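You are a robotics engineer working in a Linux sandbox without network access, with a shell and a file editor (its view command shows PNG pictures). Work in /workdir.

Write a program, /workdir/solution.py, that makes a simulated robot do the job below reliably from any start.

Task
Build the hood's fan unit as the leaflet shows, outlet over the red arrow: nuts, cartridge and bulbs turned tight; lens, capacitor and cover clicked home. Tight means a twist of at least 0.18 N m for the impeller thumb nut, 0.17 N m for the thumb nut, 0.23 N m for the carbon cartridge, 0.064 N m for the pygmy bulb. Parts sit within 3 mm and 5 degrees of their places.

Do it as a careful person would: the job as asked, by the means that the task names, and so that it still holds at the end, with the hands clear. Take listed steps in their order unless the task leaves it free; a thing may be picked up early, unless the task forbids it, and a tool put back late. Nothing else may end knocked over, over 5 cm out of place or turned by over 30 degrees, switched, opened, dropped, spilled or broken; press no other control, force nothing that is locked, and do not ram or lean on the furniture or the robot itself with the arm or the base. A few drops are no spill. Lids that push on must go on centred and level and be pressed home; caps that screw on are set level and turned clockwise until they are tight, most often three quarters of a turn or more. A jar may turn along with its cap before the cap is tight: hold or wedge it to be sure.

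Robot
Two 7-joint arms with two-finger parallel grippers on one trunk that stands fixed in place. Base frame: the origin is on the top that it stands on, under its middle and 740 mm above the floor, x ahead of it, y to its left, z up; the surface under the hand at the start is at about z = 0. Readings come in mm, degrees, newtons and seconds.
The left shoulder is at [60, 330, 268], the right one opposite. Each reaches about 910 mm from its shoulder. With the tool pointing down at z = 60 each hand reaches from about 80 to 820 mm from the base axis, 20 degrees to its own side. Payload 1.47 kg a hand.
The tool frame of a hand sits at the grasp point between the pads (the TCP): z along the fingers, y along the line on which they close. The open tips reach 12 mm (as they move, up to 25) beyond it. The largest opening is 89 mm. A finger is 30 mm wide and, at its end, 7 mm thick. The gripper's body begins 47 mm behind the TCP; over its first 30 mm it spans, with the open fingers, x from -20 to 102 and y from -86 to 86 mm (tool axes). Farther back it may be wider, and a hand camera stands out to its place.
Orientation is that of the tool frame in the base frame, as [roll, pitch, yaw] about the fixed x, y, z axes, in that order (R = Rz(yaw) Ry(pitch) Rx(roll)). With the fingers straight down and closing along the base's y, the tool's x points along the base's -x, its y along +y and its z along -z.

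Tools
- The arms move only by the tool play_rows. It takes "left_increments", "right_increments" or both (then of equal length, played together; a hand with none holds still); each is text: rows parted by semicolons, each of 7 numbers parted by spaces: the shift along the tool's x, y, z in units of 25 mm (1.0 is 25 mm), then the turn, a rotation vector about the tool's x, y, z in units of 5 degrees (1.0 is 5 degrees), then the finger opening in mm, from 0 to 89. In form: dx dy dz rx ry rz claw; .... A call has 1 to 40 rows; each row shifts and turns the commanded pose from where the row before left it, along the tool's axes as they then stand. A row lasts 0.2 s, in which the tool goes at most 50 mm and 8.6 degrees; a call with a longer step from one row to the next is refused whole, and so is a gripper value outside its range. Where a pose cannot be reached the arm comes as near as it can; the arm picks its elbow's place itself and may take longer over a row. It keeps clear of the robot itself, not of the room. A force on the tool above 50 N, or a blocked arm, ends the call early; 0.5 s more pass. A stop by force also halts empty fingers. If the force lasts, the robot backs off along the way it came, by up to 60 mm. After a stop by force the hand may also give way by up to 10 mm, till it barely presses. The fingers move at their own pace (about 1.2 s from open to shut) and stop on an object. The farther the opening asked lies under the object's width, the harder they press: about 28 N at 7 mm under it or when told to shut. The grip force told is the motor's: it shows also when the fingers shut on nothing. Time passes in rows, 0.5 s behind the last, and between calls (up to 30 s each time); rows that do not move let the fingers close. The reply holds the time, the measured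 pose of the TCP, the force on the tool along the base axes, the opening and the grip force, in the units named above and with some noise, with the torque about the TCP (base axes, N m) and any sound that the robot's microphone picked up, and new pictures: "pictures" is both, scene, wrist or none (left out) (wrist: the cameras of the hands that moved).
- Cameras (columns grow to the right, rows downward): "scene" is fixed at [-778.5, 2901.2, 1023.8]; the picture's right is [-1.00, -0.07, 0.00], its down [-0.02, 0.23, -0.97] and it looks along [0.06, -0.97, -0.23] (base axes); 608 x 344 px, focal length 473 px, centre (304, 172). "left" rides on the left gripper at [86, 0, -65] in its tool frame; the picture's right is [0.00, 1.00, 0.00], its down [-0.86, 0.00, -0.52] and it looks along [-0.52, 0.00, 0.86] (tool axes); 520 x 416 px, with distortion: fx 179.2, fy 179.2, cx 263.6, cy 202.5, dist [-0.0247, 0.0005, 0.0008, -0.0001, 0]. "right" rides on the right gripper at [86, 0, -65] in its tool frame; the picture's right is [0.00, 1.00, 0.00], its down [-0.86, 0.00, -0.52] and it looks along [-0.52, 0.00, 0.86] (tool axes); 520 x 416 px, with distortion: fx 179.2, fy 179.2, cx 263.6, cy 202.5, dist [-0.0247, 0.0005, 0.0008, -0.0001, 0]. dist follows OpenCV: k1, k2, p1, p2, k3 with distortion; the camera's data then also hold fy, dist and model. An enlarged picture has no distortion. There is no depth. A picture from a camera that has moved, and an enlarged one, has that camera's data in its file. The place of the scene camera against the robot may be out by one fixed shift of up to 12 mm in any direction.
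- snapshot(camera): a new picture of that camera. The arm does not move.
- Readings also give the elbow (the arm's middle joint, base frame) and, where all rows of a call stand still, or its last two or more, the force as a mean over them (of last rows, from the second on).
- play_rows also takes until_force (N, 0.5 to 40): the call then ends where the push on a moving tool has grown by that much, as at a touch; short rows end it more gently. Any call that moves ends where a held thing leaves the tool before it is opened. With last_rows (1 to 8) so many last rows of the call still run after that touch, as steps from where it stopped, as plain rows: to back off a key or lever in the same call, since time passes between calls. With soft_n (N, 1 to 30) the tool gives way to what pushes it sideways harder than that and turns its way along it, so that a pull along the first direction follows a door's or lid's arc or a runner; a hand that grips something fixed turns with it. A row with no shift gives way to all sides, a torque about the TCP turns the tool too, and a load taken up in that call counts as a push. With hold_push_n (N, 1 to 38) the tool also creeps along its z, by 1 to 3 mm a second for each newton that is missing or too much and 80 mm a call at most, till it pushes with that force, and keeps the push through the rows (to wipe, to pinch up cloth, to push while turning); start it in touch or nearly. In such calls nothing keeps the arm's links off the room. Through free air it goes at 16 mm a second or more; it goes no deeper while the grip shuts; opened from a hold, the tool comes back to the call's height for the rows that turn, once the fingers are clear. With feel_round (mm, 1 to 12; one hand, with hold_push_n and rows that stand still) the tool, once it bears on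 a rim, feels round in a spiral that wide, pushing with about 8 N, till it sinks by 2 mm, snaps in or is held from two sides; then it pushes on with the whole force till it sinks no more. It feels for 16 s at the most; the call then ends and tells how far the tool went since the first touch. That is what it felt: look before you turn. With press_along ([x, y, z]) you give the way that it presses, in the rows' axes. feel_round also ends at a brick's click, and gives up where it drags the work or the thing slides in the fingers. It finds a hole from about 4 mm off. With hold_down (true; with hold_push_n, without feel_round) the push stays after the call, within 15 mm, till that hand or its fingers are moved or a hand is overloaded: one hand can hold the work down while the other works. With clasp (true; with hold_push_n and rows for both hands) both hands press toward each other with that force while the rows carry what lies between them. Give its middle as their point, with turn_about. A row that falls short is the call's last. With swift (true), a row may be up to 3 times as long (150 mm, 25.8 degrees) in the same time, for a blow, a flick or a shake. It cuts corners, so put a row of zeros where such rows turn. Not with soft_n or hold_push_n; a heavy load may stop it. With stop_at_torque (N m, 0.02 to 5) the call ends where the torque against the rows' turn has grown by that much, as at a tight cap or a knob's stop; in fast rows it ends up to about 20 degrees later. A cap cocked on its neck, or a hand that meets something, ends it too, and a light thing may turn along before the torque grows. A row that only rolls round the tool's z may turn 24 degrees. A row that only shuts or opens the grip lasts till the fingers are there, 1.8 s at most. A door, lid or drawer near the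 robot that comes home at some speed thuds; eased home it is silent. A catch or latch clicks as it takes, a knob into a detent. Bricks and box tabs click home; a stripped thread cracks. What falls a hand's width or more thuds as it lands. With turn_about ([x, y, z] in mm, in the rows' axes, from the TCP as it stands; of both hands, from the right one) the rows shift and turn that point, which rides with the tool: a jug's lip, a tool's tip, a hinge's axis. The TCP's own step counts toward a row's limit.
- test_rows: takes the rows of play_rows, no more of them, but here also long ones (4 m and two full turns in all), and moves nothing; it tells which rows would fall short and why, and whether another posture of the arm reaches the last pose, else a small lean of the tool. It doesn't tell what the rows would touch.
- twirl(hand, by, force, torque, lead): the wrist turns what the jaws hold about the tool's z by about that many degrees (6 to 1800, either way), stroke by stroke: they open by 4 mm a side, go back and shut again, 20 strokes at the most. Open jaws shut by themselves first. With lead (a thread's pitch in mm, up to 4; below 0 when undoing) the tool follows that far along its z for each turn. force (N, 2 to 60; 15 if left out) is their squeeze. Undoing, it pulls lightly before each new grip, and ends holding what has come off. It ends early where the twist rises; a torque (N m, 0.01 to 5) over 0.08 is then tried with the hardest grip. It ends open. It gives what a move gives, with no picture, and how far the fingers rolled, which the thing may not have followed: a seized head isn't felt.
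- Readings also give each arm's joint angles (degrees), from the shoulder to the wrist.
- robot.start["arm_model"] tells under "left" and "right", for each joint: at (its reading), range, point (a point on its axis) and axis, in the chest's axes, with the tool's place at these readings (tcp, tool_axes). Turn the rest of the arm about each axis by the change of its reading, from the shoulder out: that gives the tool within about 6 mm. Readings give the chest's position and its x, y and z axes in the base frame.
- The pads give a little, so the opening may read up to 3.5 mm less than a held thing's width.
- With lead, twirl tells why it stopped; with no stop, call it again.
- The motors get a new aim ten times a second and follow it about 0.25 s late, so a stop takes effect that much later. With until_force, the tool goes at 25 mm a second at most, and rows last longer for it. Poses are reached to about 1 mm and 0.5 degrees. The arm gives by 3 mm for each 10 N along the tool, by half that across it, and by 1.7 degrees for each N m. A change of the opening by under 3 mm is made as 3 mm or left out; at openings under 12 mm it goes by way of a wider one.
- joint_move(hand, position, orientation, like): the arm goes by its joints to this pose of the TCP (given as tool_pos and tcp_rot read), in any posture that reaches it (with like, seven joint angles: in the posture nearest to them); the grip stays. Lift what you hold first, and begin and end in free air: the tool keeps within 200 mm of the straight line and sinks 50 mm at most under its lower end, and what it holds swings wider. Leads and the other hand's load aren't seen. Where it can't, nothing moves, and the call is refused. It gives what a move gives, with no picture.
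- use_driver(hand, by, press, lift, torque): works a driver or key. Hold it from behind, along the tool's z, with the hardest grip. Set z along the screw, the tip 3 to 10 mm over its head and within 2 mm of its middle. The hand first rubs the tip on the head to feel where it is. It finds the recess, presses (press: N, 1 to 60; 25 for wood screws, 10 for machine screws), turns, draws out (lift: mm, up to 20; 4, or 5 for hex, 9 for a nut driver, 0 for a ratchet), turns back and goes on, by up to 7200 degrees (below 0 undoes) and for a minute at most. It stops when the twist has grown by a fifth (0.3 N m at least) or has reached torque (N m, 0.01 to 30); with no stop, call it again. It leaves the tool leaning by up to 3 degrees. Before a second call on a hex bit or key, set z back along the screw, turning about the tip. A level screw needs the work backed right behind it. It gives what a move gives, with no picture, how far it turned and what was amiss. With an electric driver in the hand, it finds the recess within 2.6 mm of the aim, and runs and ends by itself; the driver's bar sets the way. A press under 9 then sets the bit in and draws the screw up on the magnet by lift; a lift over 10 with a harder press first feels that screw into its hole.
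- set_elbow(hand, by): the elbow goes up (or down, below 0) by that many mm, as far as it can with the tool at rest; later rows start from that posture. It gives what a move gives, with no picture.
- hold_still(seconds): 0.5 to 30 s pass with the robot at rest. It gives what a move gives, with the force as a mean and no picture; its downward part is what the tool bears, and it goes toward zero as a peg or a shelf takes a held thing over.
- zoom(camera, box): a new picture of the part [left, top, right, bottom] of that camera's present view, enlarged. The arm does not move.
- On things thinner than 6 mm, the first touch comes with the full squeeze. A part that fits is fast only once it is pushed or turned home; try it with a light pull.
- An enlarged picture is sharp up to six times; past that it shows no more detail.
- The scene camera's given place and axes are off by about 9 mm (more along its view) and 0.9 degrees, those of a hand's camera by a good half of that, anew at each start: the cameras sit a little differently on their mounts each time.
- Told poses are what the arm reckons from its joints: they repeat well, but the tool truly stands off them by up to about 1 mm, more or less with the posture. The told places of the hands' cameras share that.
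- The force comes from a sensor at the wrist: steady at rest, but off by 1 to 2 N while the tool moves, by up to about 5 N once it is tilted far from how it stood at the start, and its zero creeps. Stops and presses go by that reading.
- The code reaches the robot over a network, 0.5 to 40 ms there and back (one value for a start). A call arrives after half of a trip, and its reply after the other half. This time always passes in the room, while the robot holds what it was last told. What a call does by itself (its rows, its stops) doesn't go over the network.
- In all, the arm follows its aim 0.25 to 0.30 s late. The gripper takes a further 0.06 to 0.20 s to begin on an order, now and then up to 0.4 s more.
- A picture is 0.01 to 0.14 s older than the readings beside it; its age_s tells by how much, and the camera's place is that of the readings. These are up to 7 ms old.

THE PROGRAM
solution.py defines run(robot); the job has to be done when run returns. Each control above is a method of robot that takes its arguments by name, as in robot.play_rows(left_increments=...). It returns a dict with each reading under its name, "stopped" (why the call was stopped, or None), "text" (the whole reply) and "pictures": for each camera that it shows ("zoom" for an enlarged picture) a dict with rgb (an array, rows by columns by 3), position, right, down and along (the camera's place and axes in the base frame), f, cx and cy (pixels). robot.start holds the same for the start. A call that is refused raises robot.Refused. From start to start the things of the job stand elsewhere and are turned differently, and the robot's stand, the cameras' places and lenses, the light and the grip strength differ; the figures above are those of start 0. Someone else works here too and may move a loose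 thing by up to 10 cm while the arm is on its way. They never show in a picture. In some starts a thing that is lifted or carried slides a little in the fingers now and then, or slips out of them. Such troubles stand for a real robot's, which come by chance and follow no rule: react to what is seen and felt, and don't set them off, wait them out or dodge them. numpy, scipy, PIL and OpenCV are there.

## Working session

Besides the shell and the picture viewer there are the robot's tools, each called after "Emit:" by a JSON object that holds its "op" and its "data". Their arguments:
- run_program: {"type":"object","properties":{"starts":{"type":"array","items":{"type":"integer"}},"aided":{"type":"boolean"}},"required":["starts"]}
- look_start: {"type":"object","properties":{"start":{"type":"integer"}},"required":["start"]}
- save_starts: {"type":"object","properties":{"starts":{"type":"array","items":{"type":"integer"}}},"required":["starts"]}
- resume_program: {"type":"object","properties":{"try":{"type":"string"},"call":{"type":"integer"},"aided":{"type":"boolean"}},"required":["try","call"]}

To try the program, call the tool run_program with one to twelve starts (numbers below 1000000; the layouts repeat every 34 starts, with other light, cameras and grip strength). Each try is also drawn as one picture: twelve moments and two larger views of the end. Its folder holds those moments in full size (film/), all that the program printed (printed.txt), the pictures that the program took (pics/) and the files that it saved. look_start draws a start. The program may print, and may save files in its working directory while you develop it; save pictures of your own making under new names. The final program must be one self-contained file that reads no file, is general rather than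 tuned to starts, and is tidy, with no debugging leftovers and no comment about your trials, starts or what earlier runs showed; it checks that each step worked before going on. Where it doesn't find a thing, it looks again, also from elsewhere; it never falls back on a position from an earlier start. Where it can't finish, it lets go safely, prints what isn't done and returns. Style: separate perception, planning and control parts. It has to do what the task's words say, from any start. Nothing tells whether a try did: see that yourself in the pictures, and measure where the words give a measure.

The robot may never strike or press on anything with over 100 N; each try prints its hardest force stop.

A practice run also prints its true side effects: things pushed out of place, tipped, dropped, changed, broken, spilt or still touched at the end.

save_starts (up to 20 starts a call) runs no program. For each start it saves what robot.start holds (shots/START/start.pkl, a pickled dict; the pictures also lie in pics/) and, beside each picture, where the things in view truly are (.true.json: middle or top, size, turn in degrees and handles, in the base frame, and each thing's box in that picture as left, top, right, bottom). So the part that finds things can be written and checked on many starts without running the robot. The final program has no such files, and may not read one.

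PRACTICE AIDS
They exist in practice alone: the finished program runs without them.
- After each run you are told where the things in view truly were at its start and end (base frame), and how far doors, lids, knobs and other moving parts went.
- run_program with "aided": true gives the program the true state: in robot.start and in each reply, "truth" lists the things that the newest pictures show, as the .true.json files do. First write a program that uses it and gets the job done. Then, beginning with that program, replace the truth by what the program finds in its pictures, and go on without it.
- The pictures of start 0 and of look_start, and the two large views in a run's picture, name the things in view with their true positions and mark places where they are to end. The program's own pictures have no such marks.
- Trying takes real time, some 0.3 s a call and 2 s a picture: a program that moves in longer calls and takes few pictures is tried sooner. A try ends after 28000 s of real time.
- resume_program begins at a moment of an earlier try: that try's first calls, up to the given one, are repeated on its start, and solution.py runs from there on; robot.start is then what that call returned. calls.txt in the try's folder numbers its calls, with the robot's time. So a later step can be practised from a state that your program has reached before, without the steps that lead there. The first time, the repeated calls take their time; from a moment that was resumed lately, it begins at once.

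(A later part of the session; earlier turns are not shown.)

```bash
cd /workdir; wc -l src/*.py; cat src/e_planning.py
```

```text
   291 src/a_geometry.py
   312 src/b_parts.py
   630 src/c_perception.py
   106 src/d_kinematics.py
   413 src/e_planning.py
   186 src/f_control.py
   672 src/h_job.py
  2610 total


# =============================================================================
# Planning: grasps, regrasps and routes
# =============================================================================

HANDS = ("left", "right")
LINK_RADIUS = 55.0
SAFE_HEIGHT = 290.0      # of the TCP, over everything
SURVEY_HEIGHT = 450.0    # of the camera
SURVEYS = [(340, {"right": (-640, -400, -160), "left": (800, 560, 320, 80)}),   # the camera's x, and its y at each stop
           (440, {"right": (-520, -280, -40), "left": (680, 440, 200)})]
SLACK = 9.0              # by how much the fingers open to go round a screwed part
REGRASP_COST = 9.0
EASY_COST = 8.0
CRAMPED_COST = 22.0
SETBACK_COST = 12.0
HANDOVER_COST = 3.0
BLIND_COST = 5.0
SIDE = {"left": 1, "right": -1}
COLUMN = Part("arm base", Shape([Round(64, 0, 16), Round(58, 16, 320), Block((56, 64), 16, 66, (-80, 0))]))
MAST = Part("camera mast", Shape(
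    [Round(50, 0, 72), Block((155, 56), 72, 114, (-40, 0)), Round(26, 114, 700, (-50, 0))]))


def downward(yaw, lean=0.0):
    """The tool pointing down with its camera toward `yaw`, leaning back from it by `lean`."""
    return turn(Z, yaw) @ turn(Y, -lean) @ turn(X, 180)


@lru_cache(maxsize=None)
def hand_outline(opening):
    """The hand's corners, and points on its surface about a centimetre apart."""
    shape = hand_shape(opening)[0]
    return np.concatenate([solid.corners for solid in shape.solids]), thinned(shape.surface, 10)


def thinned(points, step):
    return points[np.unique(np.round(points / step), axis=0, return_index=True)[1]]


class Room:
    """What stands on the table, as points, for questions of clearance."""

    def __init__(self, points):
        self.points, self.tree = points, cKDTree(points)

    def hand_gap(self, tool, opening):
        """The least distance from the hand to anything that rises above its lowest corner."""
        shape = hand_shape(opening)[0]
        lowest = apply(tool, hand_outline(opening)[0])[:, 2].min()
        if lowest < 1.0:
            return 0.0
        near = self.points[np.abs(self.points[:, 1] - tool[1, 3]) < 240]
        local = apply(inverse(tool), near[(near[:, 2] > lowest - 1.0) & (np.abs(near[:, 0] - tool[0, 3]) < 240)])
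        local = local[(local > shape.low - 15).all(1) & (local < shape.high + 15).all(1)]
        return min(shape.distance(local).min(), 15.0) if len(local) else 15.0

    def gap(self, points, most):
        return min(self.tree.query(points, distance_upper_bound=most)[0].min(), points[:, 2].min(), most)

    def hides(self, point, eye):
        return self.gap(np.linspace(point, eye, 25)[4:], 5) < 5

    def free_spots(self):
        """The roomiest places on the right, in the middle and on the left."""
        grid = np.stack(np.meshgrid(np.arange(150, 500, 20.0), np.arange(-500, 700, 20.0)), -1).reshape(-1, 2)
        score = np.minimum(cKDTree(self.points[:, :2]).query(grid)[0], 130) - 0.05 * np.abs(grid[:, 0] - 380)
        return [grid[np.argmax(np.where((grid[:, 1] >= low) & (grid[:, 1] < high), score, -99))]
                for low, high in ((-500, -200), (-200, 0), (0, 250), (250, 600))]


@dataclass
class Hold:
    """One way to hold a part at one place."""
    hand: str
    grasp: Grasp
    frame: np.ndarray   # the part, spun to where the grasp suits
    cost: float

    @property
    def tool(self):
        return self.frame @ self.grasp.frame


@dataclass
class Sweep:
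    """A hand over a screwed part, and the rolls about its own z between which it is free."""
    hand: str
    tool: np.ndarray
    first: float
    last: float
    cost: float

    def roll(self, tool):
        return heading((inverse(self.tool) @ tool)[:2, 0])


def parking(hand):
    """Where a hand waits, with the bulge of its shoulder turned away from the work."""
    return shift(-410, SIDE[hand] * 600, 340) @ downward(SIDE[hand] * 150)


def viewpoint(hand, x, y, z=SURVEY_HEIGHT):
    """The tool's pose that has the camera at this place, looking down and a little toward the middle."""
    tool = downward(SIDE[hand] * 90, 12)
    return shift(*(np.array([x, y, z]) - apply(tool, CAMERA[:3, 3]))) @ tool


class Planner:
    def __init__(self, kinematics):
        self.kinematics = kinematics
        self.fixtures = [Thing(MAST, pose()), *(Thing(COLUMN, shift(*arm.shoulder[:2])) for arm in kinematics.values())]
        self.bases = cKDTree([arm.shoulder[:2] for arm in kinematics.values()])
        self.setbacks = []   # hands and poses at which something went wrong
        self.idle = {}       # the arm that waits while each hand works
        for hand, other in zip(HANDS, HANDS[::-1]):
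            arm = kinematics[other]
            self.idle[hand] = cKDTree(np.concatenate(arm.links(arm.postures([parking(other)])[0][0])))

    def from_base(self, tool):
        """Where the TCP stands, seen from the nearer of the arms' bases."""
        return tool[:2, 3] - self.bases.data[self.bases.query(tool[:2, 3])[1]]

    def standoff(self, tool):
        """The shift, square to the grip, to where a hand that is close by an arm's base can come straight down."""
        away, between = self.from_base(tool), unit(np.cross(tool[:3, 1], Z)[:2])
        return shift(*(np.clip(115 - np.linalg.norm(away), 0, 15) * np.sign(between @ away) * between))

    def self_gap(self, hand, joints, tool, opening=FULL_OPENING):
        """How far the forearm and the hand keep from the rest of the robot."""
        upper, fore = self.kinematics[hand].links(joints)
        corners, skin = hand_outline(FULL_OPENING)
        gripper = apply(tool, np.r_[corners, skin[::4], hand_outline(opening)[0]])
        bases = self.bases.query(gripper[:, :2])[0] - np.interp(gripper[:, 2], (80, 170), (79, 67))
        return min(self.idle[hand].query(fore)[0].min() - 2 * LINK_RADIUS, bases.min(),
                   *(tree.query(gripper)[0].min() - LINK_RADIUS for tree in (self.idle[hand], cKDTree(upper))))

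    def closeness(self, hand, joints, tool, room, opening):
        """What it costs the arm to come as near as it does to the room and to the robot itself."""
        fore = self.kinematics[hand].links(joints)[1]
        to_room = room.gap(fore[3:], LINK_RADIUS + 30) - LINK_RADIUS + 8
        to_robot = self.self_gap(hand, joints, tool, opening)
        if to_room <= 6 or to_robot <= -5:
            return np.inf
        return 8 * (1 - min(to_room, to_robot, 30) / 30) ** 2 + CRAMPED_COST * (to_robot <= 6)

    def posture_costs(self, hand, tools, room, rise=0.0, opening=FULL_OPENING):
        """What it costs the arm to stand at each pose, and `rise` above it."""
        arm = self.kinematics[hand]
        costs = np.full(len(tools), np.inf)
        near = np.flatnonzero([np.linalg.norm(apply(t, [0, 0, -247]) - arm.shoulder) < 725 for t in tools])
        if len(near):
            tools = np.asarray(tools)[near]
            joints, cost = arm.postures(tools)
            if rise:
                cost = np.maximum(cost, arm.postures(shift(z=rise) @ tools)[1])
            for i in np.flatnonzero(np.isfinite(cost)):
                costs[near[i]] = cost[i] + self.closeness(hand, joints[i], tools[i], room, opening)
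        return costs

    @staticmethod
    def crowding(room, tool, grasp):
        """What it costs the hand to come as near as it does to the room, on its way down and as it shuts."""
        shutting = [(tool, opening) for opening in np.arange(grasp.opening - 22, grasp.width, -22)]
        gap = np.inf
        for stage in ((tool, grasp.opening), (shift(z=25) @ tool, grasp.opening), *shutting):
            gap = min(gap, room.hand_gap(*stage))
            if gap <= 1.5:
                return np.inf
        return 12 * (1 - gap / 15) ** 3

    def holds(self, grasps, symmetry, frame, room, rise=40.0, in_view=None):
        """The best hold for each hand and grasp on a part at this place, if possible with a point in view."""
        best = {}
        for grasp in grasps:
            tools = frame @ np.array(symmetry) @ grasp.frame
            spins = np.flatnonzero((np.abs(tools[:, 2, 1]) < 0.55) & (tools[:, 2, 2] < -0.3))
            awkward = np.array([self.crowding(room, tool, grasp) + 15 * abs(tool[2, 1]) for tool in tools[spins]])
            spins, awkward = spins[awkward < np.inf], awkward[awkward < np.inf]
            if in_view is not None:
                eyes = [apply(tool, CAMERA[:3, 3]) + rise * Z for tool in tools[spins]]
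                awkward += [BLIND_COST * room.hides(in_view, eye) for eye in eyes]
            for hand in HANDS if len(spins) else ():
                costs = (grasp.cost + awkward + self.posture_costs(hand, tools[spins], room, rise, grasp.opening)
                         + [SETBACK_COST * self.setbacks_near(hand, tool) for tool in tools[spins]])
                if costs.min() < np.inf:
                    best[hand, grasp] = Hold(hand, grasp, frame @ symmetry[spins[costs.argmin()]], costs.min())
        return best

    def setbacks_near(self, hand, tool):
        return sum(hand == other and math.dist(tool[:3, 3], failed[:3, 3]) < 25
                   and np.linalg.norm(rotation_vector(inverse(failed) @ tool)) < 25 for other, failed in self.setbacks)

    def stopovers(self, part, grasps, rests, room):
        """The holds at each of the places where a part could be set down on its way."""
        found = []
        for spot, rest in itertools.product(room.free_spots(), rests):
            round_part = part.symmetry is ROUND and rest[2, 2] > 0.99
            for yaw in range(0, 1 if round_part else 360, 45):
                frame = shift(*spot) @ turn(Z, yaw) @ rest
                if room.gap(apply(frame, part.shape.surface[::5]) + 12 * Z, 12) >= 11.5:
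                    found.append(self.holds(grasps, part.symmetry, frame, room))
        return found

    def resting_place(self, part, hold, room):
        """A pose in which a part can be set down without a change of hold: a roomy one, or else where it was."""
        key = hold.hand, hold.grasp
        options = [holds[key] for holds in self.stopovers(part, [hold.grasp], part.rests, room) if key in holds]
        return min(options, key=lambda option: option.cost, default=hold).frame

    def transfer(self, thing, goal, rise, room):
        """The next pick and place toward the goal: two holds, and whether the second is at the goal."""
        def cheapest(holds):
            return min([(hold.cost + onward[key][0], i, key) for i, (key, hold) in enumerate(holds.items())
                        if key in onward], default=(np.inf, 0, None))

        part = thing.part
        picks = self.holds(part.grasps, part.symmetry, thing.frame, room, in_view=thing.middle)
        if not any(hold.cost < EASY_COST for hold in picks.values()):
            picks |= self.holds(part.last_resorts, part.symmetry, thing.frame, room, in_view=thing.middle)
        goals = self.holds(part.grasps, part.symmetry, goal, room, rise)
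        onward = {key: (hold.cost, hold) for key, hold in goals.items()}
        if picks and goals and cheapest(picks)[0] > REGRASP_COST + EASY_COST:
            best = [hold.grasp for holds in (picks, goals)
                    for hold in sorted(holds.values(), key=lambda hold: hold.cost)[:6]]
            grasps = dict.fromkeys(best + part.grasps * (len(part.rests) > 2))
            stopovers = self.stopovers(part, grasps, part.rests, room)
            for _ in range(3):
                for holds in stopovers:
                    rest = cheapest(holds)[0] + REGRASP_COST
                    for key, hold in holds.items():
                        if rest + hold.cost < onward.get(key, (np.inf,))[0]:
                            onward[key] = rest + hold.cost, hold
        key = cheapest(picks)[2]
        return key and (picks[key], onward[key][1], onward[key][1] is goals.get(key))

    def turnover(self, thing, room):
        """A pick and place, given like a transfer, after which a part that is the wrong way up settles another way."""
        part = thing.part
        picks = self.holds(part.turnovers, part.symmetry, thing.frame, room, in_view=thing.middle)
        for lift in (0, 3, 6) if picks else ():
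            stopovers = self.stopovers(part, part.turnovers, [shift(z=lift) @ part.tilted(part.turned_to)], room)
            options = [(picks[key], hold, False) for holds in stopovers for key, hold in holds.items() if key in picks]
            if options:
                return min(options, key=lambda option: option[0].cost + option[1].cost)
        return None

    def is_cramped(self, plate):
        """Whether the arms' bases leave no fair way to fit one of the parts, with the plate at this pose."""
        things = [Thing(PLATE, plate), *self.fixtures]
        for seat in STEPS:
            part, goal = seat.part, plate @ seat.frame
            if np.linalg.norm(self.from_base(goal)) < 200:
                room = Room(np.concatenate([thing.surface() for thing in things]))
                needs = [(part.grasps, part.symmetry), *[(pressing(part.shape.high[2]), ROUND)] * seat.clicks]
                for grasps, symmetry in needs:
                    if not any(hold.cost < CRAMPED_COST for hold in self.holds(grasps, symmetry, goal, room).values()):
                        return True
                if seat.thread and not any(sweep.last - sweep.first > 85 for sweep in self.turnings(part, goal, room)):
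                    return True
            things.append(Thing(part, goal))
        return False

    def plate_shift(self, plate, room):
        """A short slide of the plate that gives all its seats room: the hold on it and the slide; or None."""
        def distance(slide):
            return self.bases.query([(slide @ plate.frame @ seat.frame)[:2, 3] for seat in STEPS])[0].min()

        slides = [shift(*polar(length, angle)) for length in (42, 34, 26) for angle in range(0, 360, 15)]
        slides = [slide for slide in slides if room.tree.query(apply(slide, plate.surface()))[0].min() > 8]
        whole = Room(np.r_[room.points, plate.surface()[plate.surface()[:, 2] > 45]])
        holds = self.holds(PLATE.grasps, PLATE.symmetry, plate.frame, whole)
        for slide in sorted(slides, key=distance, reverse=True)[:4]:
            after = self.holds(PLATE.grasps, PLATE.symmetry, slide @ plate.frame, room)
            options = [(holds[key].cost + after[key].cost, holds[key]) for key in holds if key in after]
            if options and not self.is_cramped(slide @ plate.frame):
                return min(options, key=lambda option: option[0])[1], slide
        return None

    def wrist_centred(self, hand, tool):
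        """The pose rolled about its own z until the wrist is in the middle of its range."""
        arm = self.kinematics[hand]
        tools = [tool @ turn(Z, roll) for roll in range(0, 360, 30)]
        joints, costs = arm.postures(tools)
        best = np.argmin(costs + np.abs(joints[:, 6]) / 100)
        return tools[best] @ turn(Z, -joints[best, 6] * np.sign(arm.axes[6] @ arm.tool[:3, 2]))

    def sweep(self, hand, tool, opening, room, rise, limit=2 * EASY_COST):
        """The widest swing that a hand can make about the tool's z with its cost under a limit, or None."""
        middle, rolls = self.wrist_centred(hand, tool), np.arange(-150.0, 151.0, 10.0)
        tools = [middle @ turn(Z, roll) for roll in rolls]
        costs = self.posture_costs(hand, tools, room, rise)
        clear = [cost < limit and room.hand_gap(tool, opening) > 2.5 for tool, cost in zip(tools, costs)]
        runs = [[i for i, _ in run] for free, run in itertools.groupby(enumerate(clear), lambda pair: pair[1]) if free]
        run = max(runs, key=len, default=[])
        if len(run) < 5:
            return None
        return Sweep(hand, middle, rolls[run[0]], rolls[run[-1]], np.mean(costs[run]) + 60 / len(run))

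    def turnings(self, part, goal, room, limit=2 * EASY_COST):
        """The sweeps in which one hand or the other can turn a part on its seat."""
        grasp = part.grasps[0]
        sweeps = [self.sweep(hand, goal @ grasp.frame, grasp.width + SLACK, room, 40, limit) for hand in HANDS]
        return list(filter(None, sweeps))

    def calibration_sweep(self, hand, plate, room):
        """Where a hand can best turn about itself over the plate."""
        options = []
        for x, y in itertools.product((-110, 0, 110), (-90, 0, 90)):
            sweep = self.sweep(hand, pose(apply(plate.frame, [x, y, 155])) @ downward(0), FULL_OPENING, room, 100)
            if sweep:
                options.append((sweep.cost + np.hypot(x, y) / 100 + max(240 + sweep.first - sweep.last, 0) / 10, sweep))
        return min(options, key=lambda option: option[0], default=(0, None))[1]

    def lookouts(self, target, eyes, room):
        """For each place of the camera that is in reach: the cost, hand and pose that best show `target`."""
        found = []
        for eye in eyes:
            tools = [shift(*(eye - apply(downward(yaw), CAMERA[:3, 3]))) @ downward(yaw) for yaw in range(0, 360, 30)]
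            slants = [(lambda p: p[:2] / p[2])(apply(inverse(tool @ CAMERA), target)) for tool in tools]
            tools = [tool for tool, (x, y) in zip(tools, slants)
                     if abs(x) < 0.5 and -0.75 < y < 0.2 and room.hand_gap(tool, FULL_OPENING) >= 15]
            options = [(cost + BLIND_COST * room.hides(target, eye), hand, tool) for hand in HANDS if tools
                       for cost, tool in zip(self.posture_costs(hand, tools, room), tools) if cost < CRAMPED_COST]
            found += sorted(options, key=lambda option: option[0])[:1]
        return sorted(found, key=lambda option: option[0])

    def clear_above(self, hand, tool):
        """A pose over `tool` that is high enough to pass everything, drawn away from the other arm as needed."""
        arm = self.kinematics[hand]
        middle = np.array([400, SIDE[hand] * 200])
        for share in np.arange(0, 1.01, 0.1):
            aside = share * (middle - tool[:2, 3])
            above = [shift(*aside, z) @ tool for z in np.arange(max(SAFE_HEIGHT - tool[2, 3], 0), -1, -30)[:4]]
            joints, costs = arm.postures(above)
            best = np.argmax(costs < costs.min() + 3)
            if costs[best] < EASY_COST and self.self_gap(hand, joints[best], above[best]) > 45:
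                return above[best]
        return shift(*middle, SAFE_HEIGHT) @ downward(heading(tool[:2, 1]) + 90)

    def swings(self, hand, joints, end, like, body, room):
        """The ways by the joints to `end`, as lists of poses with their postures; those that graze the room last."""
        def stop(tool, near=None):
            return tool, arm.postures([tool], near)[0][0]

        def gap(way):
            postures = [joints, *(posture for _, posture in way)]
            tools = [arm.joint_points(q)[1] for pair in zip(postures, postures[1:]) for q in np.linspace(*pair, 16)]
            return max(room.gap(np.concatenate([apply(tool, body[::3]) for tool in tools]), 90) // 15, 0)

        arm, side = self.kinematics[hand], SIDE[hand]
        last = stop(end, like)
        outer, inner = (stop(shift(x, side * y, 340) @ downward(side * 45)) for x, y in ((330, 560), (400, 200)))
        unfolding = [(arm.joint_points(q)[1], q) for q in np.linspace(joints, outer[1], 4)[1:-1]]
        return [*sorted([[last], [outer, last], [inner, last]], key=gap, reverse=True),
                *filter(gap, [[*unfolding, outer, last]])]

    def track(self, hand, start, joints, end):
        """Tool poses at height zero that lead from under `start` to under `end`, round the arm's own base."""
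        arm = self.kinematics[hand]
        ends = np.array([start[:2, 3], end[:2, 3]]) - arm.shoulder[:2]
        steps = np.linspace(joints, arm.postures([end])[0][0], 16)
        headings = np.unwrap([heading(arm.joint_points(q)[1][:2, 1]) for q in steps], period=360)
        swept = headings[-1] - headings[0]
        yaw = swept + wrap(heading(end[:2, 1]) - heading(start[:2, 1]) - swept)
        lean = rotation_vector(inverse(turn(Z, yaw) @ start) @ end)

        shares = np.linspace(0, 1, int(max(math.dist(*ends) / 15, abs(yaw) / 6, np.linalg.norm(lean) / 6)) + 2)
        line = ends[0] + shares[:, None] * (ends[1] - ends[0])
        first, last = np.minimum(np.linalg.norm(ends, axis=1), 330)
        least = np.interp(shares, (0, 0.25, 0.75, 1), (first, max(first, last), max(first, last), last))
        places = arm.shoulder[:2] + unit(line) * np.maximum(np.linalg.norm(line, axis=1), least)[:, None]
        return [shift(*at) @ turn(Z, s * yaw) @ pose(rotation=start[:3, :3]) @ twist(np.r_[0, 0, 0, s * lean])
                for at, s in zip(places, shares)]

    def routes(self, hand, start, joints, end, body, clearance, room, hugging):
        """Paths from `start` to `end` on which `body` (points in the tool frame) passes everything.

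        One keeps to the lowest level that is free all the way. If `hugging`, one that rises only where it must
        comes before it.
        """
        def is_free(i, height):
            margin = 16 if 0.1 < i / (len(track) - 1) < 0.9 else 8
            return room.gap(apply(shift(z=height) @ track[i], body), 16) >= margin

        def lifted(heights):
            path = [shift(z=height) @ tool for tool, height in zip(track, heights)]
            return [path + [end]] if self.forearm_passes(arm, path[::4], room) else []

        arm = self.kinematics[hand]
        if np.linalg.norm(rotation_vector(inverse(start) @ end)) + math.dist(start[:2, 3], end[:2, 3]) < 5:
            return [[end]]
        if angle_between(start[:2, 3] - arm.shoulder[:2], end[:2, 3] - arm.shoulder[:2]) > 115:
            return []
        track = self.track(hand, start, joints, end)
        steps = np.arange(len(track))
        lowest = max(min(start[2, 3], end[2, 3]), clearance - min(apply(tool, body)[:, 2].min() for tool in track))
        for level in lowest + np.arange(0, 280, 20):
            paths = all(is_free(i, level) for i in steps) and lifted([level] * len(track))
            if paths and hugging and level > lowest:
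                lower = np.arange(level - 20, lowest - 1, -20)
                needs = np.array([next((h + 20 for h in lower if not is_free(i, h)), lowest) for i in steps])
                needs[[0, -1]] = np.clip([start[2, 3], end[2, 3]], needs[[0, -1]], level)
                return lifted((needs - 30 * np.maximum(np.abs(steps - steps[:, None]) - 2, 0)).max(1)) + paths
            if paths:
                return paths
        return []

    @staticmethod
    def forearm_passes(arm, tools, room):
        joints, costs = arm.postures(tools)
        return all(room.gap(arm.links(q)[1][3:], LINK_RADIUS) >= LINK_RADIUS for q in joints[np.isfinite(costs)])
```

```bash
cd /workdir; cat src/f_control.py src/d_kinematics.py
```

```text
# =============================================================================
# Control: one arm, its gripper and its camera
# =============================================================================

class Trouble(Exception):
    """A step did not go as it should."""


MISHAPS = Trouble, np.linalg.LinAlgError, ValueError   # the latter two from pictures that leave nothing to fit


class Link:
    """The robot, with its latest readings."""

    def __init__(self, robot):
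        self.robot, self.readings = robot, robot.start
        self.clicked = False   # whether a catch has been heard

    def call(self, tool, **arguments):
        try:
            reply = getattr(self.robot, tool)(**arguments)
        except self.robot.Refused as refusal:
            raise Trouble(f"{tool} was refused: {refusal}") from None
        if "left_tool_pos" in reply:
            self.readings = reply
            sounds = [line for line in reply["text"].splitlines() if "heard" in line]
            self.clicked |= any("snap" in sound or "click" in sound for sound in sounds)
        return reply


ROW_SHIFT, ROW_TURN, MOST_ROWS = 25.0, 5.0, 40


class Arm:
    def __init__(self, link, hand):
        self.link, self.hand = link, hand
        start = link.readings
        chest = pose(start["chest position"], np.array(start["chest axes"]).T)
        self.kinematics = Kinematics(start["arm_model"][hand], chest)
        lens = start["pictures"][hand]
        self.focal, self.centre = lens["f"], np.array([lens["cx"], lens["cy"]])
        self.size = np.array(np.shape(lens["rgb"])[1::-1])
        self.eye, self.blinds = Eye(), []
        self.aim = self.tool        # the commanded pose
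        self.grip = FULL_OPENING    # the commanded opening

    def reading(self, name):
        return np.array(self.link.readings[f"{self.hand}_{name}"], float)

    @property
    def tool(self):
        return pose(self.reading("tool_pos"), Rotation.from_euler("xyz", self.reading("tcp_rot"), True).as_matrix())

    @property
    def joints(self):
        return self.reading("joint angles")

    @property
    def width(self):
        return float(self.reading("width"))

    def rows(self, path, step, turn_step):
        """Rows along a path of poses, each at most `step` mm and `turn_step` degrees long."""
        knots = [self.aim, *path]
        turns = [rotation_vector(inverse(a) @ b) for a, b in zip(knots, knots[1:])]
        places = np.array([knot[:3, 3] for knot in knots])
        lengths = np.maximum(np.linalg.norm(np.diff(places, axis=0), axis=1) / step,
                             np.linalg.norm(turns, axis=1) / turn_step)
        marks = np.r_[0, np.cumsum(lengths + 1e-6)]
        rows, before = [], self.aim
        for mark in np.linspace(0, marks[-1], int(marks[-1] - 1e-3) + 2)[1:]:
            i = min(np.searchsorted(marks, mark) - 1, len(turns) - 1)
            share = (mark - marks[i]) / (marks[i + 1] - marks[i])
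            after = pose(places[i] + share * (places[i + 1] - places[i]),
                         (knots[i] @ twist(np.r_[0, 0, 0, share * turns[i]]))[:3, :3])
            change, before = inverse(before) @ after, after
            rows.append(np.r_[change[:3, 3] / ROW_SHIFT, rotation_vector(change) / ROW_TURN])
        return rows

    def increments(self, rows):
        text = ";".join(" ".join(f"{value:.6f}" for value in (*row, self.grip)) for row in rows)
        return {f"{self.hand}_increments": text}

    def play(self, rows, **options):
        """Play rows; returns the last reply."""
        for first in range(0, len(rows), MOST_ROWS):
            batch = rows[first:first + MOST_ROWS]
            reply = self.link.call("play_rows", **self.increments(batch), **options)
            for row in batch:
                self.aim = self.aim @ twist(np.r_[row[:3] * ROW_SHIFT, row[3:] * ROW_TURN])
            if reply["stopped"] or "out of reach" in reply["text"] or "hold_push_n" in options:
                self.aim = self.tool
                break
        return reply

    def move(self, *path, step=42.0, turn_step=8.0, still=1, **options):
        return self.play(self.rows(path, step, turn_step) + [np.zeros(6)] * still, **options)

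    def go(self, *path, **options):
        """A move through free air, which has to arrive."""
        reply = self.move(*path, **options)
        if not reply["stopped"] and math.dist(self.tool[:3, 3], self.aim[:3, 3]) > 3:
            self.aim = self.tool   # an arm that was held aside has sprung back
            reply = self.move(path[-1], **options)
        if reply["stopped"] or math.dist(self.tool[:3, 3], path[-1][:3, 3]) > 6:
            raise Trouble(f"the {self.hand} arm did not get through: {reply['stopped'] or 'out of reach'}")

    def reaches(self, *path):
        stretch = 1 + len(self.rows(path, 42.0, 8.0)) // MOST_ROWS
        reply = self.link.call("test_rows", **self.increments(self.rows(path, 42.0 * stretch, 8.0 * stretch)))
        if "short by" in reply["text"]: log("test_rows", reply["text"][reply["text"].find("(row"):][:150])
        return "short by" not in reply["text"]

    def jump(self, tool, joints):
        """Go to a pose by the joints, into a posture like the one given. Returns whether there was a way."""
        angles = Rotation.from_matrix(tool[:3, :3]).as_euler("xyz", degrees=True)
        try:
            reply = self.link.call("joint_move", hand=self.hand, position=tool[:3, 3].tolist(),
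                                   orientation=angles.tolist(), like=joints.tolist())
        except Trouble:
            return False
        self.aim = tool
        if reply["stopped"]:
            self.aim = self.tool
            raise Trouble(f"the {self.hand} arm was stopped: {reply['stopped']}")
        return True

    def settle(self, tool):
        """Come to a pose as closely as the arm's steps allow, unless something is felt in the way."""
        self.go(tool, step=5.0, until_force=7)
        for _ in range(2):
            error = tool[:3, 3] - self.tool[:3, 3]
            if np.abs(error[:2]).max() < 0.62 and abs(error[2]) < 0.9:
                break
            self.go(pose(np.where(np.abs(error) > 0.55, error, 0)) @ self.aim)
        self.aim = tool

        self.grip = float(np.clip(opening, 0, FULL_OPENING))
        return self.play([np.zeros(6)] * 2)

    def holding(self):
        """Whether something keeps the fingers from the opening asked."""
        return self.width > self.grip + 1.5

    def twist(self):
        return self.reading("ft_torque")[2]

    def roll(self, angle, pitch=0.0, pace=23.5, still=0, **options):
        """Turn about the tool's z, following a thread of this pitch."""
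        count = int(abs(angle) / pace) + 1
        row = np.r_[0, 0, pitch * angle / 360 / ROW_SHIFT, 0, 0, angle / ROW_TURN] / count
        return self.play([row] * count + [np.zeros(6)] * still, **options)

    def lower(self, height, force, step=2.5):
        """Go straight down to this height, or until the push has grown by `force`."""
        return self.move(shift(z=height - self.tool[2, 3]) @ self.aim, step=step, until_force=force, still=0)

    def feel_round(self, width):
        """Feel for a hole below what the hand holds."""
        down = -self.aim[2, :3]
        return self.play([np.zeros(6)] * 3, hold_push_n=8, feel_round=width, press_along=down.tolist())

    def picture(self, box):
        reply = self.link.call("zoom", camera=self.hand, box=[float(value) for value in box])
        hand = Thing(Part("hand", hand_shape(round(self.width))[1]), self.tool)
        return Picture(reply["pictures"]["zoom"], self.eye, [hand, *self.blinds])

    def look_at(self, points, border=10.0):
        """An enlarged picture that takes in these points, and `border` mm around them."""
        local = apply(inverse(self.tool @ CAMERA @ self.eye.mount), points)
        depth = np.maximum(local[:, 2:], 30)
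        slant = local[:, :2] / depth
        low = np.maximum(self.centre + self.focal * (slant - border / depth).min(0), 0)
        high = np.minimum(self.centre + self.focal * (slant + border / depth).max(0), self.size)
        half = self.size / 2 * np.clip(((high - low) / self.size).max(), 1 / 6, 1)
        middle = np.clip((low + high) / 2, half, self.size - half)
        return self.picture([*(middle - half), *(middle + half)])

    def tiles(self):
        """Four enlarged pictures of all that the camera sees ahead of the hand."""
        step = 0.32 * self.size
        corners = [np.array([self.centre[0] + i * step[0], j * step[1]]) for i in (-1, 0) for j in (0, 1)]
        return [self.picture([*corner, *(corner + step)]) for corner in corners]


# =============================================================================
# Planning: postures of an arm
# =============================================================================

def rotations(axis, angles):
    """Rotation matrices about one axis for an array of angles."""
    k = np.cross(np.eye(3), axis)
    a = np.radians(angles)[..., None, None]
    return np.eye(3) + np.sin(a) * k + (1 - np.cos(a)) * (k @ k)


def angle_about(axis, source, target):
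    """The angle about `axis` that takes `source` nearest to `target`."""
    across = np.sum(source * target, -1) - (source @ axis) * (target @ axis)
    return np.degrees(np.arctan2(np.cross(source, target) @ axis, across))


def two_turns(first, second, source, target, branch):
    """The angles about two square axes, `second` applied first, that take `source` to `target`."""
    a, b = target @ first, source @ second
    rest = np.sum(source * source, -1) - a ** 2 - b ** 2
    between = (a[..., None] * first + b[..., None] * second
               + (branch * np.sqrt(np.maximum(rest, 0)))[..., None] * np.cross(first, second))
    return angle_about(first, between, target), angle_about(second, source, between), rest > -1e-9


def rotate(matrices, vectors):
    return (matrices @ np.asarray(vectors)[..., None])[..., 0]


class Kinematics:
    """An arm with a ball shoulder, an elbow and a wrist whose last axis is set off.

    The wrist is only ever bent one way, since the joints have hardly a way into the other postures or out of them.
    """

    def __init__(self, model, chest):
        self.at, self.limits = np.array(model["at"]), np.array(model["range"])
        self.points, self.axes = apply(chest, model["point"]), unit(np.array(model["axis"]) @ chest[:3, :3].T)
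        self.tool = chest @ pose(model["tcp"], np.array(model["tool_axes"]).T)
        self.shoulder, self.limits[5, 0] = self.points[1], 0
        self.wrist_turns = np.arange(self.limits[6, 0] + 5, self.limits[6, 1] - 4, 2.5)

    def joint_points(self, joints):
        """A point on each joint's axis, and last the tool's pose."""
        frame, points = pose(), []
        for point, axis, angle in zip(self.points, self.axes, joints - self.at):
            points.append(apply(frame, point))
            frame = frame @ pose(point) @ turn(axis, angle) @ pose(-point)
        return np.array(points), frame @ self.tool

    def links(self, joints):
        """Points along the middle of the upper arm, with the bulge at its shoulder, and of the forearm."""
        def chain(*knots):
            return np.concatenate([np.linspace(a, b, int(np.linalg.norm(b - a) / 30) + 2)
                                   for a, b in zip(knots, knots[1:])])

        points, tool = self.joint_points(joints)
        bulge = rotations(self.axes[0], joints[0] - self.at[0]) @ self.axes[1] * np.sign(self.axes[0, 2])
        upper = chain(points[1], points[1] + 75 * bulge, (points[1] + points[2]) / 2 + 60 * bulge, points[2], points[1])
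        return upper, chain(points[3], points[4], apply(tool, [0, 0, -235]))

    def postures(self, tools, like=None):
        """For each pose of the tool: the easiest joint angles, or those most `like` some, and their cost."""
        a, at, shoulder, elbow, wrist = self.axes, self.at, self.shoulder, self.points[3], self.points[4]
        motion = (np.asarray(tools) @ inverse(self.tool))[:, None, None]
        last = rotations(a[6], at[6] - self.wrist_turns)[:, None]
        hand = motion[..., :3, :3] @ last
        centre = rotate(motion[..., :3, :3], self.points[6] + last @ (wrist - self.points[6])) + motion[..., :3, 3]

        upper, fore = shoulder - elbow, wrist - elbow
        radii = np.linalg.norm(np.cross([upper, fore], a[3]), axis=1)
        span = np.sum((centre - shoulder) ** 2, -1) - ((fore - upper) @ a[3]) ** 2
        cosine = (radii @ radii - span) / (2 * radii.prod())
        folded = angle_about(a[3], fore, upper)
        bend = folded - np.sign(folded) * np.degrees(np.arccos(np.clip(cosine, -1, 1)))
        forearm = rotations(a[3], bend)

        from_hand = rotate(np.swapaxes(hand, -1, -2), shoulder - centre)
        from_forearm = rotate(np.swapaxes(forearm, -1, -2), upper) - fore
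        roll, nod, met = two_turns(a[4], a[5], from_hand, from_forearm, np.array([-1.0, 1.0]))
        upper_arm = hand @ np.swapaxes(forearm @ rotations(a[4], roll) @ rotations(a[5], nod), -1, -2)

        options = []
        for branch in (-1.0, 1.0):
            swing, lift, _ = two_turns(a[0], a[1], a[2], upper_arm @ a[2], branch)
            rest = np.swapaxes(rotations(a[0], swing) @ rotations(a[1], lift), -1, -2) @ upper_arm
            spin = angle_about(a[2], a[3], rest @ a[3])
            changes = np.broadcast_arrays(swing, lift, spin, bend, roll, nod, (self.wrist_turns - at[6])[:, None])
            options.append(np.stack(changes, -1))
        middle = self.limits.mean(1)
        joints = middle + wrap(np.stack(options, -2) + at - middle)

        margin = np.minimum(joints - self.limits[:, 0], self.limits[:, 1] - joints)
        reached = (met & (np.abs(cosine) < 0.995))[..., None] & (margin > 4).all(-1)
        elbow_lean = np.abs(upper_arm @ a[3])[..., 2:]
        cost = (np.sum(np.maximum(1 - margin / 25, 0) ** 2, -1) * 4 + 6 * elbow_lean ** 2
                + (joints[..., 2] / 120) ** 2 + (joints[..., 4] / 100) ** 2
                + 40 * np.maximum(-cosine - 0.85, 0)[..., None])
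        cost = np.where(reached, cost, np.inf).reshape(len(tools), -1)
        joints = joints.reshape(len(tools), -1, 7)
        unlike = 0 if like is None else np.sum(((joints - like) / 30) ** 2, -1)
        best = np.arange(len(tools)), (cost + unlike).argmin(1)
        return joints[best], cost[best]
```

```bash
cd /workdir; sed -n 1,330p src/h_job.py
```

```text
# =============================================================================
# Control: getting about and looking round
# =============================================================================

def log(*a):
    pass


PASSING_HEIGHT = 105.0   # of an empty hand, over the table
CARRYING_HEIGHT = 45.0   # of a part, so that it hasn't far to fall


class Pilot:
    """Moves one arm at a time, with the other parked."""

    def __init__(self, robot):
        self.link = Link(robot)
        self.arms = {hand: Arm(self.link, hand) for hand in HANDS}
        self.planner = Planner({hand: arm.kinematics for hand, arm in self.arms.items()})
        self.world = World(self.planner.fixtures)
        self.parked = set()
        for arm in self.arms.values():
            arm.blinds = self.planner.fixtures

    def carrying_height(self, thing, start, end):
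        """How high to carry a thing: low, but above the loose parts near its way."""
        track = cKDTree(np.linspace(start[:2, 3], end[:2, 3], 20))
        near = [other for other in self.world.loose if other.part.grasps and other is not thing
                and track.query(other.middle[:2])[0] < other.part.shape.reach + thing.part.shape.reach + 110]
        return max([CARRYING_HEIGHT, *(other.surface()[:, 2].max() + 10 for other in near)])

    @staticmethod
    def body(arm, load):
        """Points on a hand and on what it holds, in the tool frame."""
        hand = hand_outline(round(arm.grip))[1]
        return np.r_[hand, apply(load.held, thinned(load.thing.part.shape.surface, 10))] if load else hand

    def glide(self, arm, tool, load=None, onward=()):
        """Go by rows, if the present posture gets there and on through the poses `onward`. Returns whether it did."""
        height = self.carrying_height(load.thing, arm.aim, tool) if load else PASSING_HEIGHT
        room = self.world.room(load and load.thing)
        body = self.body(arm, load)
        for path in self.planner.routes(arm.hand, arm.aim, arm.joints, tool, body, height, room, hugging=bool(load)):
            if arm.reaches(*path, *onward):
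                if load: log("carried", *[round(t[2, 3]) for t in path[::3]])
                arm.go(*path, step=35 if load else 45)
                return True
        log("no glide")
        return False

    def rise(self, arm, load=None):
        above = self.planner.clear_above(arm.hand, arm.aim)
        if np.linalg.norm(above[:3, 3] - arm.aim[:3, 3]) > 20 and not self.glide(arm, above, load):
            arm.move(shift(z=above[2, 3] - arm.aim[2, 3]) @ arm.aim, above)

    def swing(self, arm, tool, like=None, load=None):
        """Go by the joints from one high pose to another."""
        room = self.world.room(load and load.thing)
        for way in self.planner.swings(arm.hand, arm.joints, tool, like, self.body(arm, load), room):
            log("swing", len(way))
            if all(arm.jump(*stop) for stop in way):
                return
        raise Trouble(f"the {arm.hand} arm found no way")

    def travel(self, arm, tool, load=None, onward=()):
        """Take the hand to a pose from which it can go `onward`: directly, or else over everything."""
        if not self.glide(arm, tool, load, onward):
            self.rise(arm, load)
            like = arm.kinematics.postures([tool, *onward])[0][-1]
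            self.swing(arm, self.planner.clear_above(arm.hand, tool), like, load)
            if not self.glide(arm, tool, load, onward):
                raise Trouble(f"the {arm.hand} arm found no way down")

    def park(self, arm):
        if arm.hand not in self.parked:
            self.rise(arm)
            self.swing(arm, parking(arm.hand))
            self.parked.add(arm.hand)

    def use(self, hand):
        """The arm of this hand, with the other out of its way."""
        for other in self.arms.values():
            if other.hand != hand:
                self.park(other)
        self.parked.discard(hand)
        return self.arms[hand]

    def survey(self, x, stops):
        """Pictures of the whole table."""
        pictures = []
        for hand, ys in stops.items():
            arm = self.use(hand)
            arm.grip = FULL_OPENING
            self.rise(arm)
            self.swing(arm, viewpoint(hand, x, ys[0]))
            for y in ys:
                arm.go(viewpoint(hand, x, y))
                pictures += arm.tiles()
            arm.eye.learn_wood([picture for picture in pictures if picture.eye is arm.eye])
        return pictures

    def calibrate(self, hand, survey):
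        """Find how a camera sits on its mount, from views of the plate."""
        arm, plate = self.use(hand), self.world.plate
        sweep = self.planner.calibration_sweep(hand, plate, self.world.room())
        if sweep is None:
            raise Trouble(f"the {hand} hand can't get over the plate")
        views = [sweep.tool @ turn(Z, roll) for roll in np.linspace(max(sweep.first, -120), min(sweep.last, 120), 4)]
        self.travel(arm, shift(z=110) @ views[0])
        pictures = [arm.look_at(plate.surface())]
        for view in views:
            arm.go(view)
            pictures += arm.tiles()
        return self.world.fit_mount(pictures, [picture for picture in survey if picture.eye is arm.eye])

    def take_stock(self):
        """Find the plate, calibrate the cameras on it, and find everything else."""
        pictures = []
        for x, stops in SURVEYS:
            pictures += self.survey(x, stops)
            if self.world.plate is None:
                self.world.find_plate(pictures)
                if self.world.plate and not all(self.calibrate(hand, pictures) for hand in HANDS):
                    self.world.plate = None
            if self.world.plate:
                self.world.review(pictures)
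                if not any(part.grasps for part in self.world.missing()):
                    return
        if self.world.plate is None:
            raise Trouble("the plate wasn't found")

    def views(self, target, offsets, count):
        """Take a hand to the easiest few of the places at which its camera has these offsets from `target`."""
        for _, hand, tool in self.planner.lookouts(target, target + np.array(offsets), self.world.room())[:count]:
            arm = self.use(hand)
            arm.grip = FULL_OPENING
            self.travel(arm, tool)
            yield arm

    def check_plate(self):
        offsets = [(*polar(130, angle), 400) for angle in range(0, 360, 60)]
        pictures = [picture for arm in self.views(self.world.plate.frame[:3, 3], offsets, 2) for picture in arm.tiles()]
        if pictures:
            self.world.follow_plate(pictures)

    def close_views(self, target, count):
        return self.views(target, [(*polar(100, angle), 200) for angle in range(0, 360, 45)], count)

    def seek(self, pictures, part, place, reach):
        """Search pictures for a part that has fallen, and look closely at what may be it."""
        best = None
        for lead in self.world.leads(pictures, part, place, reach)[:3]:
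            guess = lead[0].thing
            close = [arm.look_at(guess.surface(), 30) for arm in self.close_views(guess.middle, 3)]
            best = best_first(filter(None, (best, self.world.examine(close or pictures, lead))))[0]
            if best.merit > CERTAIN:
                break
        if best and best.merit > LIKELY:
            self.world.loose.append(best.thing)

    def look_round(self, place, part, fallen):
        """Look afresh at the table round a place, and at all of it if that leaves the part missing."""
        offsets = [(*polar(110, angle), 370) for angle in range(0, 360, 72)]
        pictures = [picture for arm in self.views(place * [1, 1, 0], offsets, 3) for picture in arm.tiles()]
        if fallen:
            self.seek(pictures, part, place, NEIGHBOURHOOD + part.shape.reach)
        self.world.review(pictures, place)
        for x, stops in SURVEYS:
            if part in self.world.missing():
                pictures = self.survey(x, stops)
                if fallen:
                    self.seek(pictures, part, self.world.plate.middle, WORK_AREA)
                self.world.review(pictures)

    def find_top(self, thing):
        """Look at the ends of a thing, and turn its pose over if its top is at the other one."""
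        axis, evidence = thing.frame[:3, 2], 0.0
        angles = range(0, 360, 60) if abs(axis[2]) > 0.9 else heading(axis) + np.array([0, 180, 25, 205, -25, 155])
        for arm in self.views(thing.middle, [(*polar(175, angle), 230) for angle in angles], 3):
            picture = arm.look_at(thing.surface(), 20)
            if self.world.confirm([picture], thing, 4, COARSE) is False:
                raise Trouble(f"the {thing.part.name} isn't where it was")
            evidence += uprightness(picture, thing, self.world.things(thing))
            log("ends", thing.part.name, end_hues(picture, thing, self.world.things(thing)), evidence)
            if abs(evidence) > 0.7:
                break
        if evidence < 0:
            thing.frame = thing.frame @ shift(z=thing.part.shape.high[2]) @ turn(X, 180)


# =============================================================================
# Control: the job
# =============================================================================

LOOK_HEIGHT = 85.0    # over a grasp
ASTRAY = 6.0          # how far beside its guide a part has missed it
SEATED = 2.7          # how far above its seat a part may seem to be
PATIENCE = 12         # troubles in one step


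@dataclass
class Load:
    """A part in a hand."""
    arm: Arm
    thing: Thing
    hold: Hold          # how and where it was taken
    held: np.ndarray    # the part in the tool frame

    def follow(self):
        self.thing.frame = self.arm.tool @ self.held

    def tool_for(self, frame):
        return frame @ inverse(self.held)

    def check(self):
        if not self.arm.holding():
            raise Trouble(f"the {self.thing.part.name} slipped out")


class Handler:
    """Takes parts up, carries them and puts them where they belong."""

    def __init__(self, pilot):
        self.pilot, self.world, self.planner = pilot, pilot.world, pilot.planner
        self.arm, self.load = None, None
        self.target = None   # the pose at which the hand has its present task

    def reach(self, hand, tool, opening, height):
        """Take an empty hand to a height over a pose."""
        self.arm, self.target = self.pilot.use(hand), tool
        self.arm.grip = opening
        self.pilot.travel(self.arm, shift(z=height) @ tool, onward=[tool])

    def pick(self, thing, hold):
        grasp, part, thing.frame = hold.grasp, thing.part, hold.frame
        aside = self.planner.standoff(hold.tool)
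        self.reach(hold.hand, aside @ hold.tool, grasp.opening, LOOK_HEIGHT)
        tips = apply(hold.tool, [0, 0, finger_reach(grasp.width)])[2]
        arm, hover = self.arm, min(thing.surface()[:, 2].max() - tips + 12, 55)
        for doubt, spreads in ((5, COARSE), (2, CLOSE)):
            if self.world.confirm([arm.look_at(thing.surface(), 2 * doubt + 6)], thing, doubt, spreads) is False:
                self.target = None
                raise Trouble(f"the {part.name} isn't where it was")
            tool = thing.frame @ grasp.frame
            if self.world.room(thing).hand_gap(tool, grasp.opening) < -0.5:
                raise Trouble(f"there is no room round the {part.name}")
            above = shift(z=hover) @ aside @ tool
            if math.dist(above[:3, 3], arm.tool[:3, 3]) > 1.2:
                arm.settle(above)
        arm.lower(tool[2, 3], 6, step=5)
        if arm.tool[2, 3] - tool[2, 3] > 3.5:
            raise Trouble(f"the fingers were stopped above the {part.name}")
        if aside[:2, 3].any():
            arm.go(inverse(aside) @ arm.aim, step=3, until_force=6)
        arm.set_grip(grasp.width - part.squeeze)
        log("gripped", arm.tool[:3, 3] - tool[:3, 3], arm.width, grasp.width, arm.reading("grasp_force"), arm.reading("ft_force"))
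        if not arm.holding() or abs(arm.width - grasp.width) > 3.5:
            arm.set_grip(grasp.opening)
            raise Trouble(f"the fingers missed the {part.name}")
        self.world.confirm([arm.look_at(thing.surface(), 9)], thing, 1.5, (2, 1.5, *FINE))
        hold.frame = thing.frame
        self.load = Load(arm, thing, hold, inverse(arm.tool) @ thing.frame)
        stopped = arm.move(aside @ arm.aim, shift(z=30) @ aside @ arm.aim, step=5, until_force=11)["stopped"]
        self.load.check()
        if stopped:
            arm.go(shift(z=tool[2, 3] - arm.aim[2, 3]) @ arm.aim, step=5)
            self.let_go()
            raise Trouble(f"the {part.name} doesn't come up")

    def carry(self, frame, height):
        """Take the part in the hand to a height over a pose. Returns a picture from which its hold is measured anew."""
        load, arm, thing = self.load, self.arm, self.load.thing
        self.target = load.tool_for(frame)
        self.pilot.travel(arm, shift(z=height) @ self.target, load, [self.target])
        load.check()
        load.follow()
        picture = arm.look_at(thing.surface(), 14)
        self.world.find_in_hand(picture, thing, arm.tool)
        load.held = inverse(arm.tool) @ thing.frame
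        return picture

    def let_go(self):
        self.arm.set_grip(self.load.hold.grasp.opening)
        self.load = None
        self.withdraw()

    def withdraw(self):
        """Raise the hand, after drawing it a little away from an arm's base if that is in its way."""
        aim = self.arm.aim
        away = unit(self.planner.from_base(aim))
        paths = [(shift(*(gap * away)) @ aim, shift(*(gap * away), 60) @ aim) for gap in (0, 3, 12, 30)]
        self.arm.move(*next((path for path in paths if self.arm.reaches(*path)), paths[0]), step=20)

    def set_down(self, frame):
        self.carry(frame, 40)
        tool = self.load.tool_for(frame)
        self.arm.settle(shift(z=9) @ tool)
        self.arm.lower(tool[2, 3] - 5, 3, step=2)
        log("set down", self.arm.tool[2, 3] - tool[2, 3])
        if self.arm.tool[2, 3] - tool[2, 3] > 6:
            raise Trouble(f"something lies where the {self.load.thing.part.name} was to be set down")
        self.load.thing.frame = frame
        self.let_go()

    def slide_plate(self, hold, slide):
        self.reach(hold.hand, hold.tool, hold.grasp.opening, LOOK_HEIGHT)
        arm, plate = self.arm, self.world.plate
        arm.settle(hold.tool)
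        arm.set_grip(hold.grasp.width - PLATE.squeeze)
        for lift in (2, 2, 0):   # the arm gives under the drag, so it falls short at first
            lag = (slide @ hold.tool - arm.tool)[:2, 3]
            if np.linalg.norm(lag) > 5:
                arm.move(shift(*lag, lift) @ arm.aim, step=4, until_force=38, still=2)
            log("slid", (arm.tool - hold.tool)[:3, 3], slide[:2, 3], arm.reading("ft_force"), arm.width, arm.link.readings["text"][-200:].split("\n")[-1])
        arm.move(arm.tool, step=4)
        plate.frame = shift(*(arm.tool - hold.tool)[:2, 3]) @ plate.frame
        arm.set_grip(hold.grasp.opening)
        self.withdraw()

    def insert(self, seat, frame):
        """Put the part in the hand on its seat, spun like `frame`."""
        load, arm, plate = self.load, self.arm, self.world.plate
        spun = inverse(plate.frame) @ frame
        for width in (3, 5, 7):
            close = self.carry(plate.frame @ spun, seat.entry + 12)
            fit = fit_edges([close, arm.look_at(plate.surface(), 0)], self.world.assembly(), plate.frame,
                            [2, 2, 1, 0, 0, 0.8], CLOSE, [load.thing])
            log("plate", apply(fit.motion, frame[:3, 3]) - frame[:3, 3], rotation_vector(fit.motion), fit.support, fit.points)
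```

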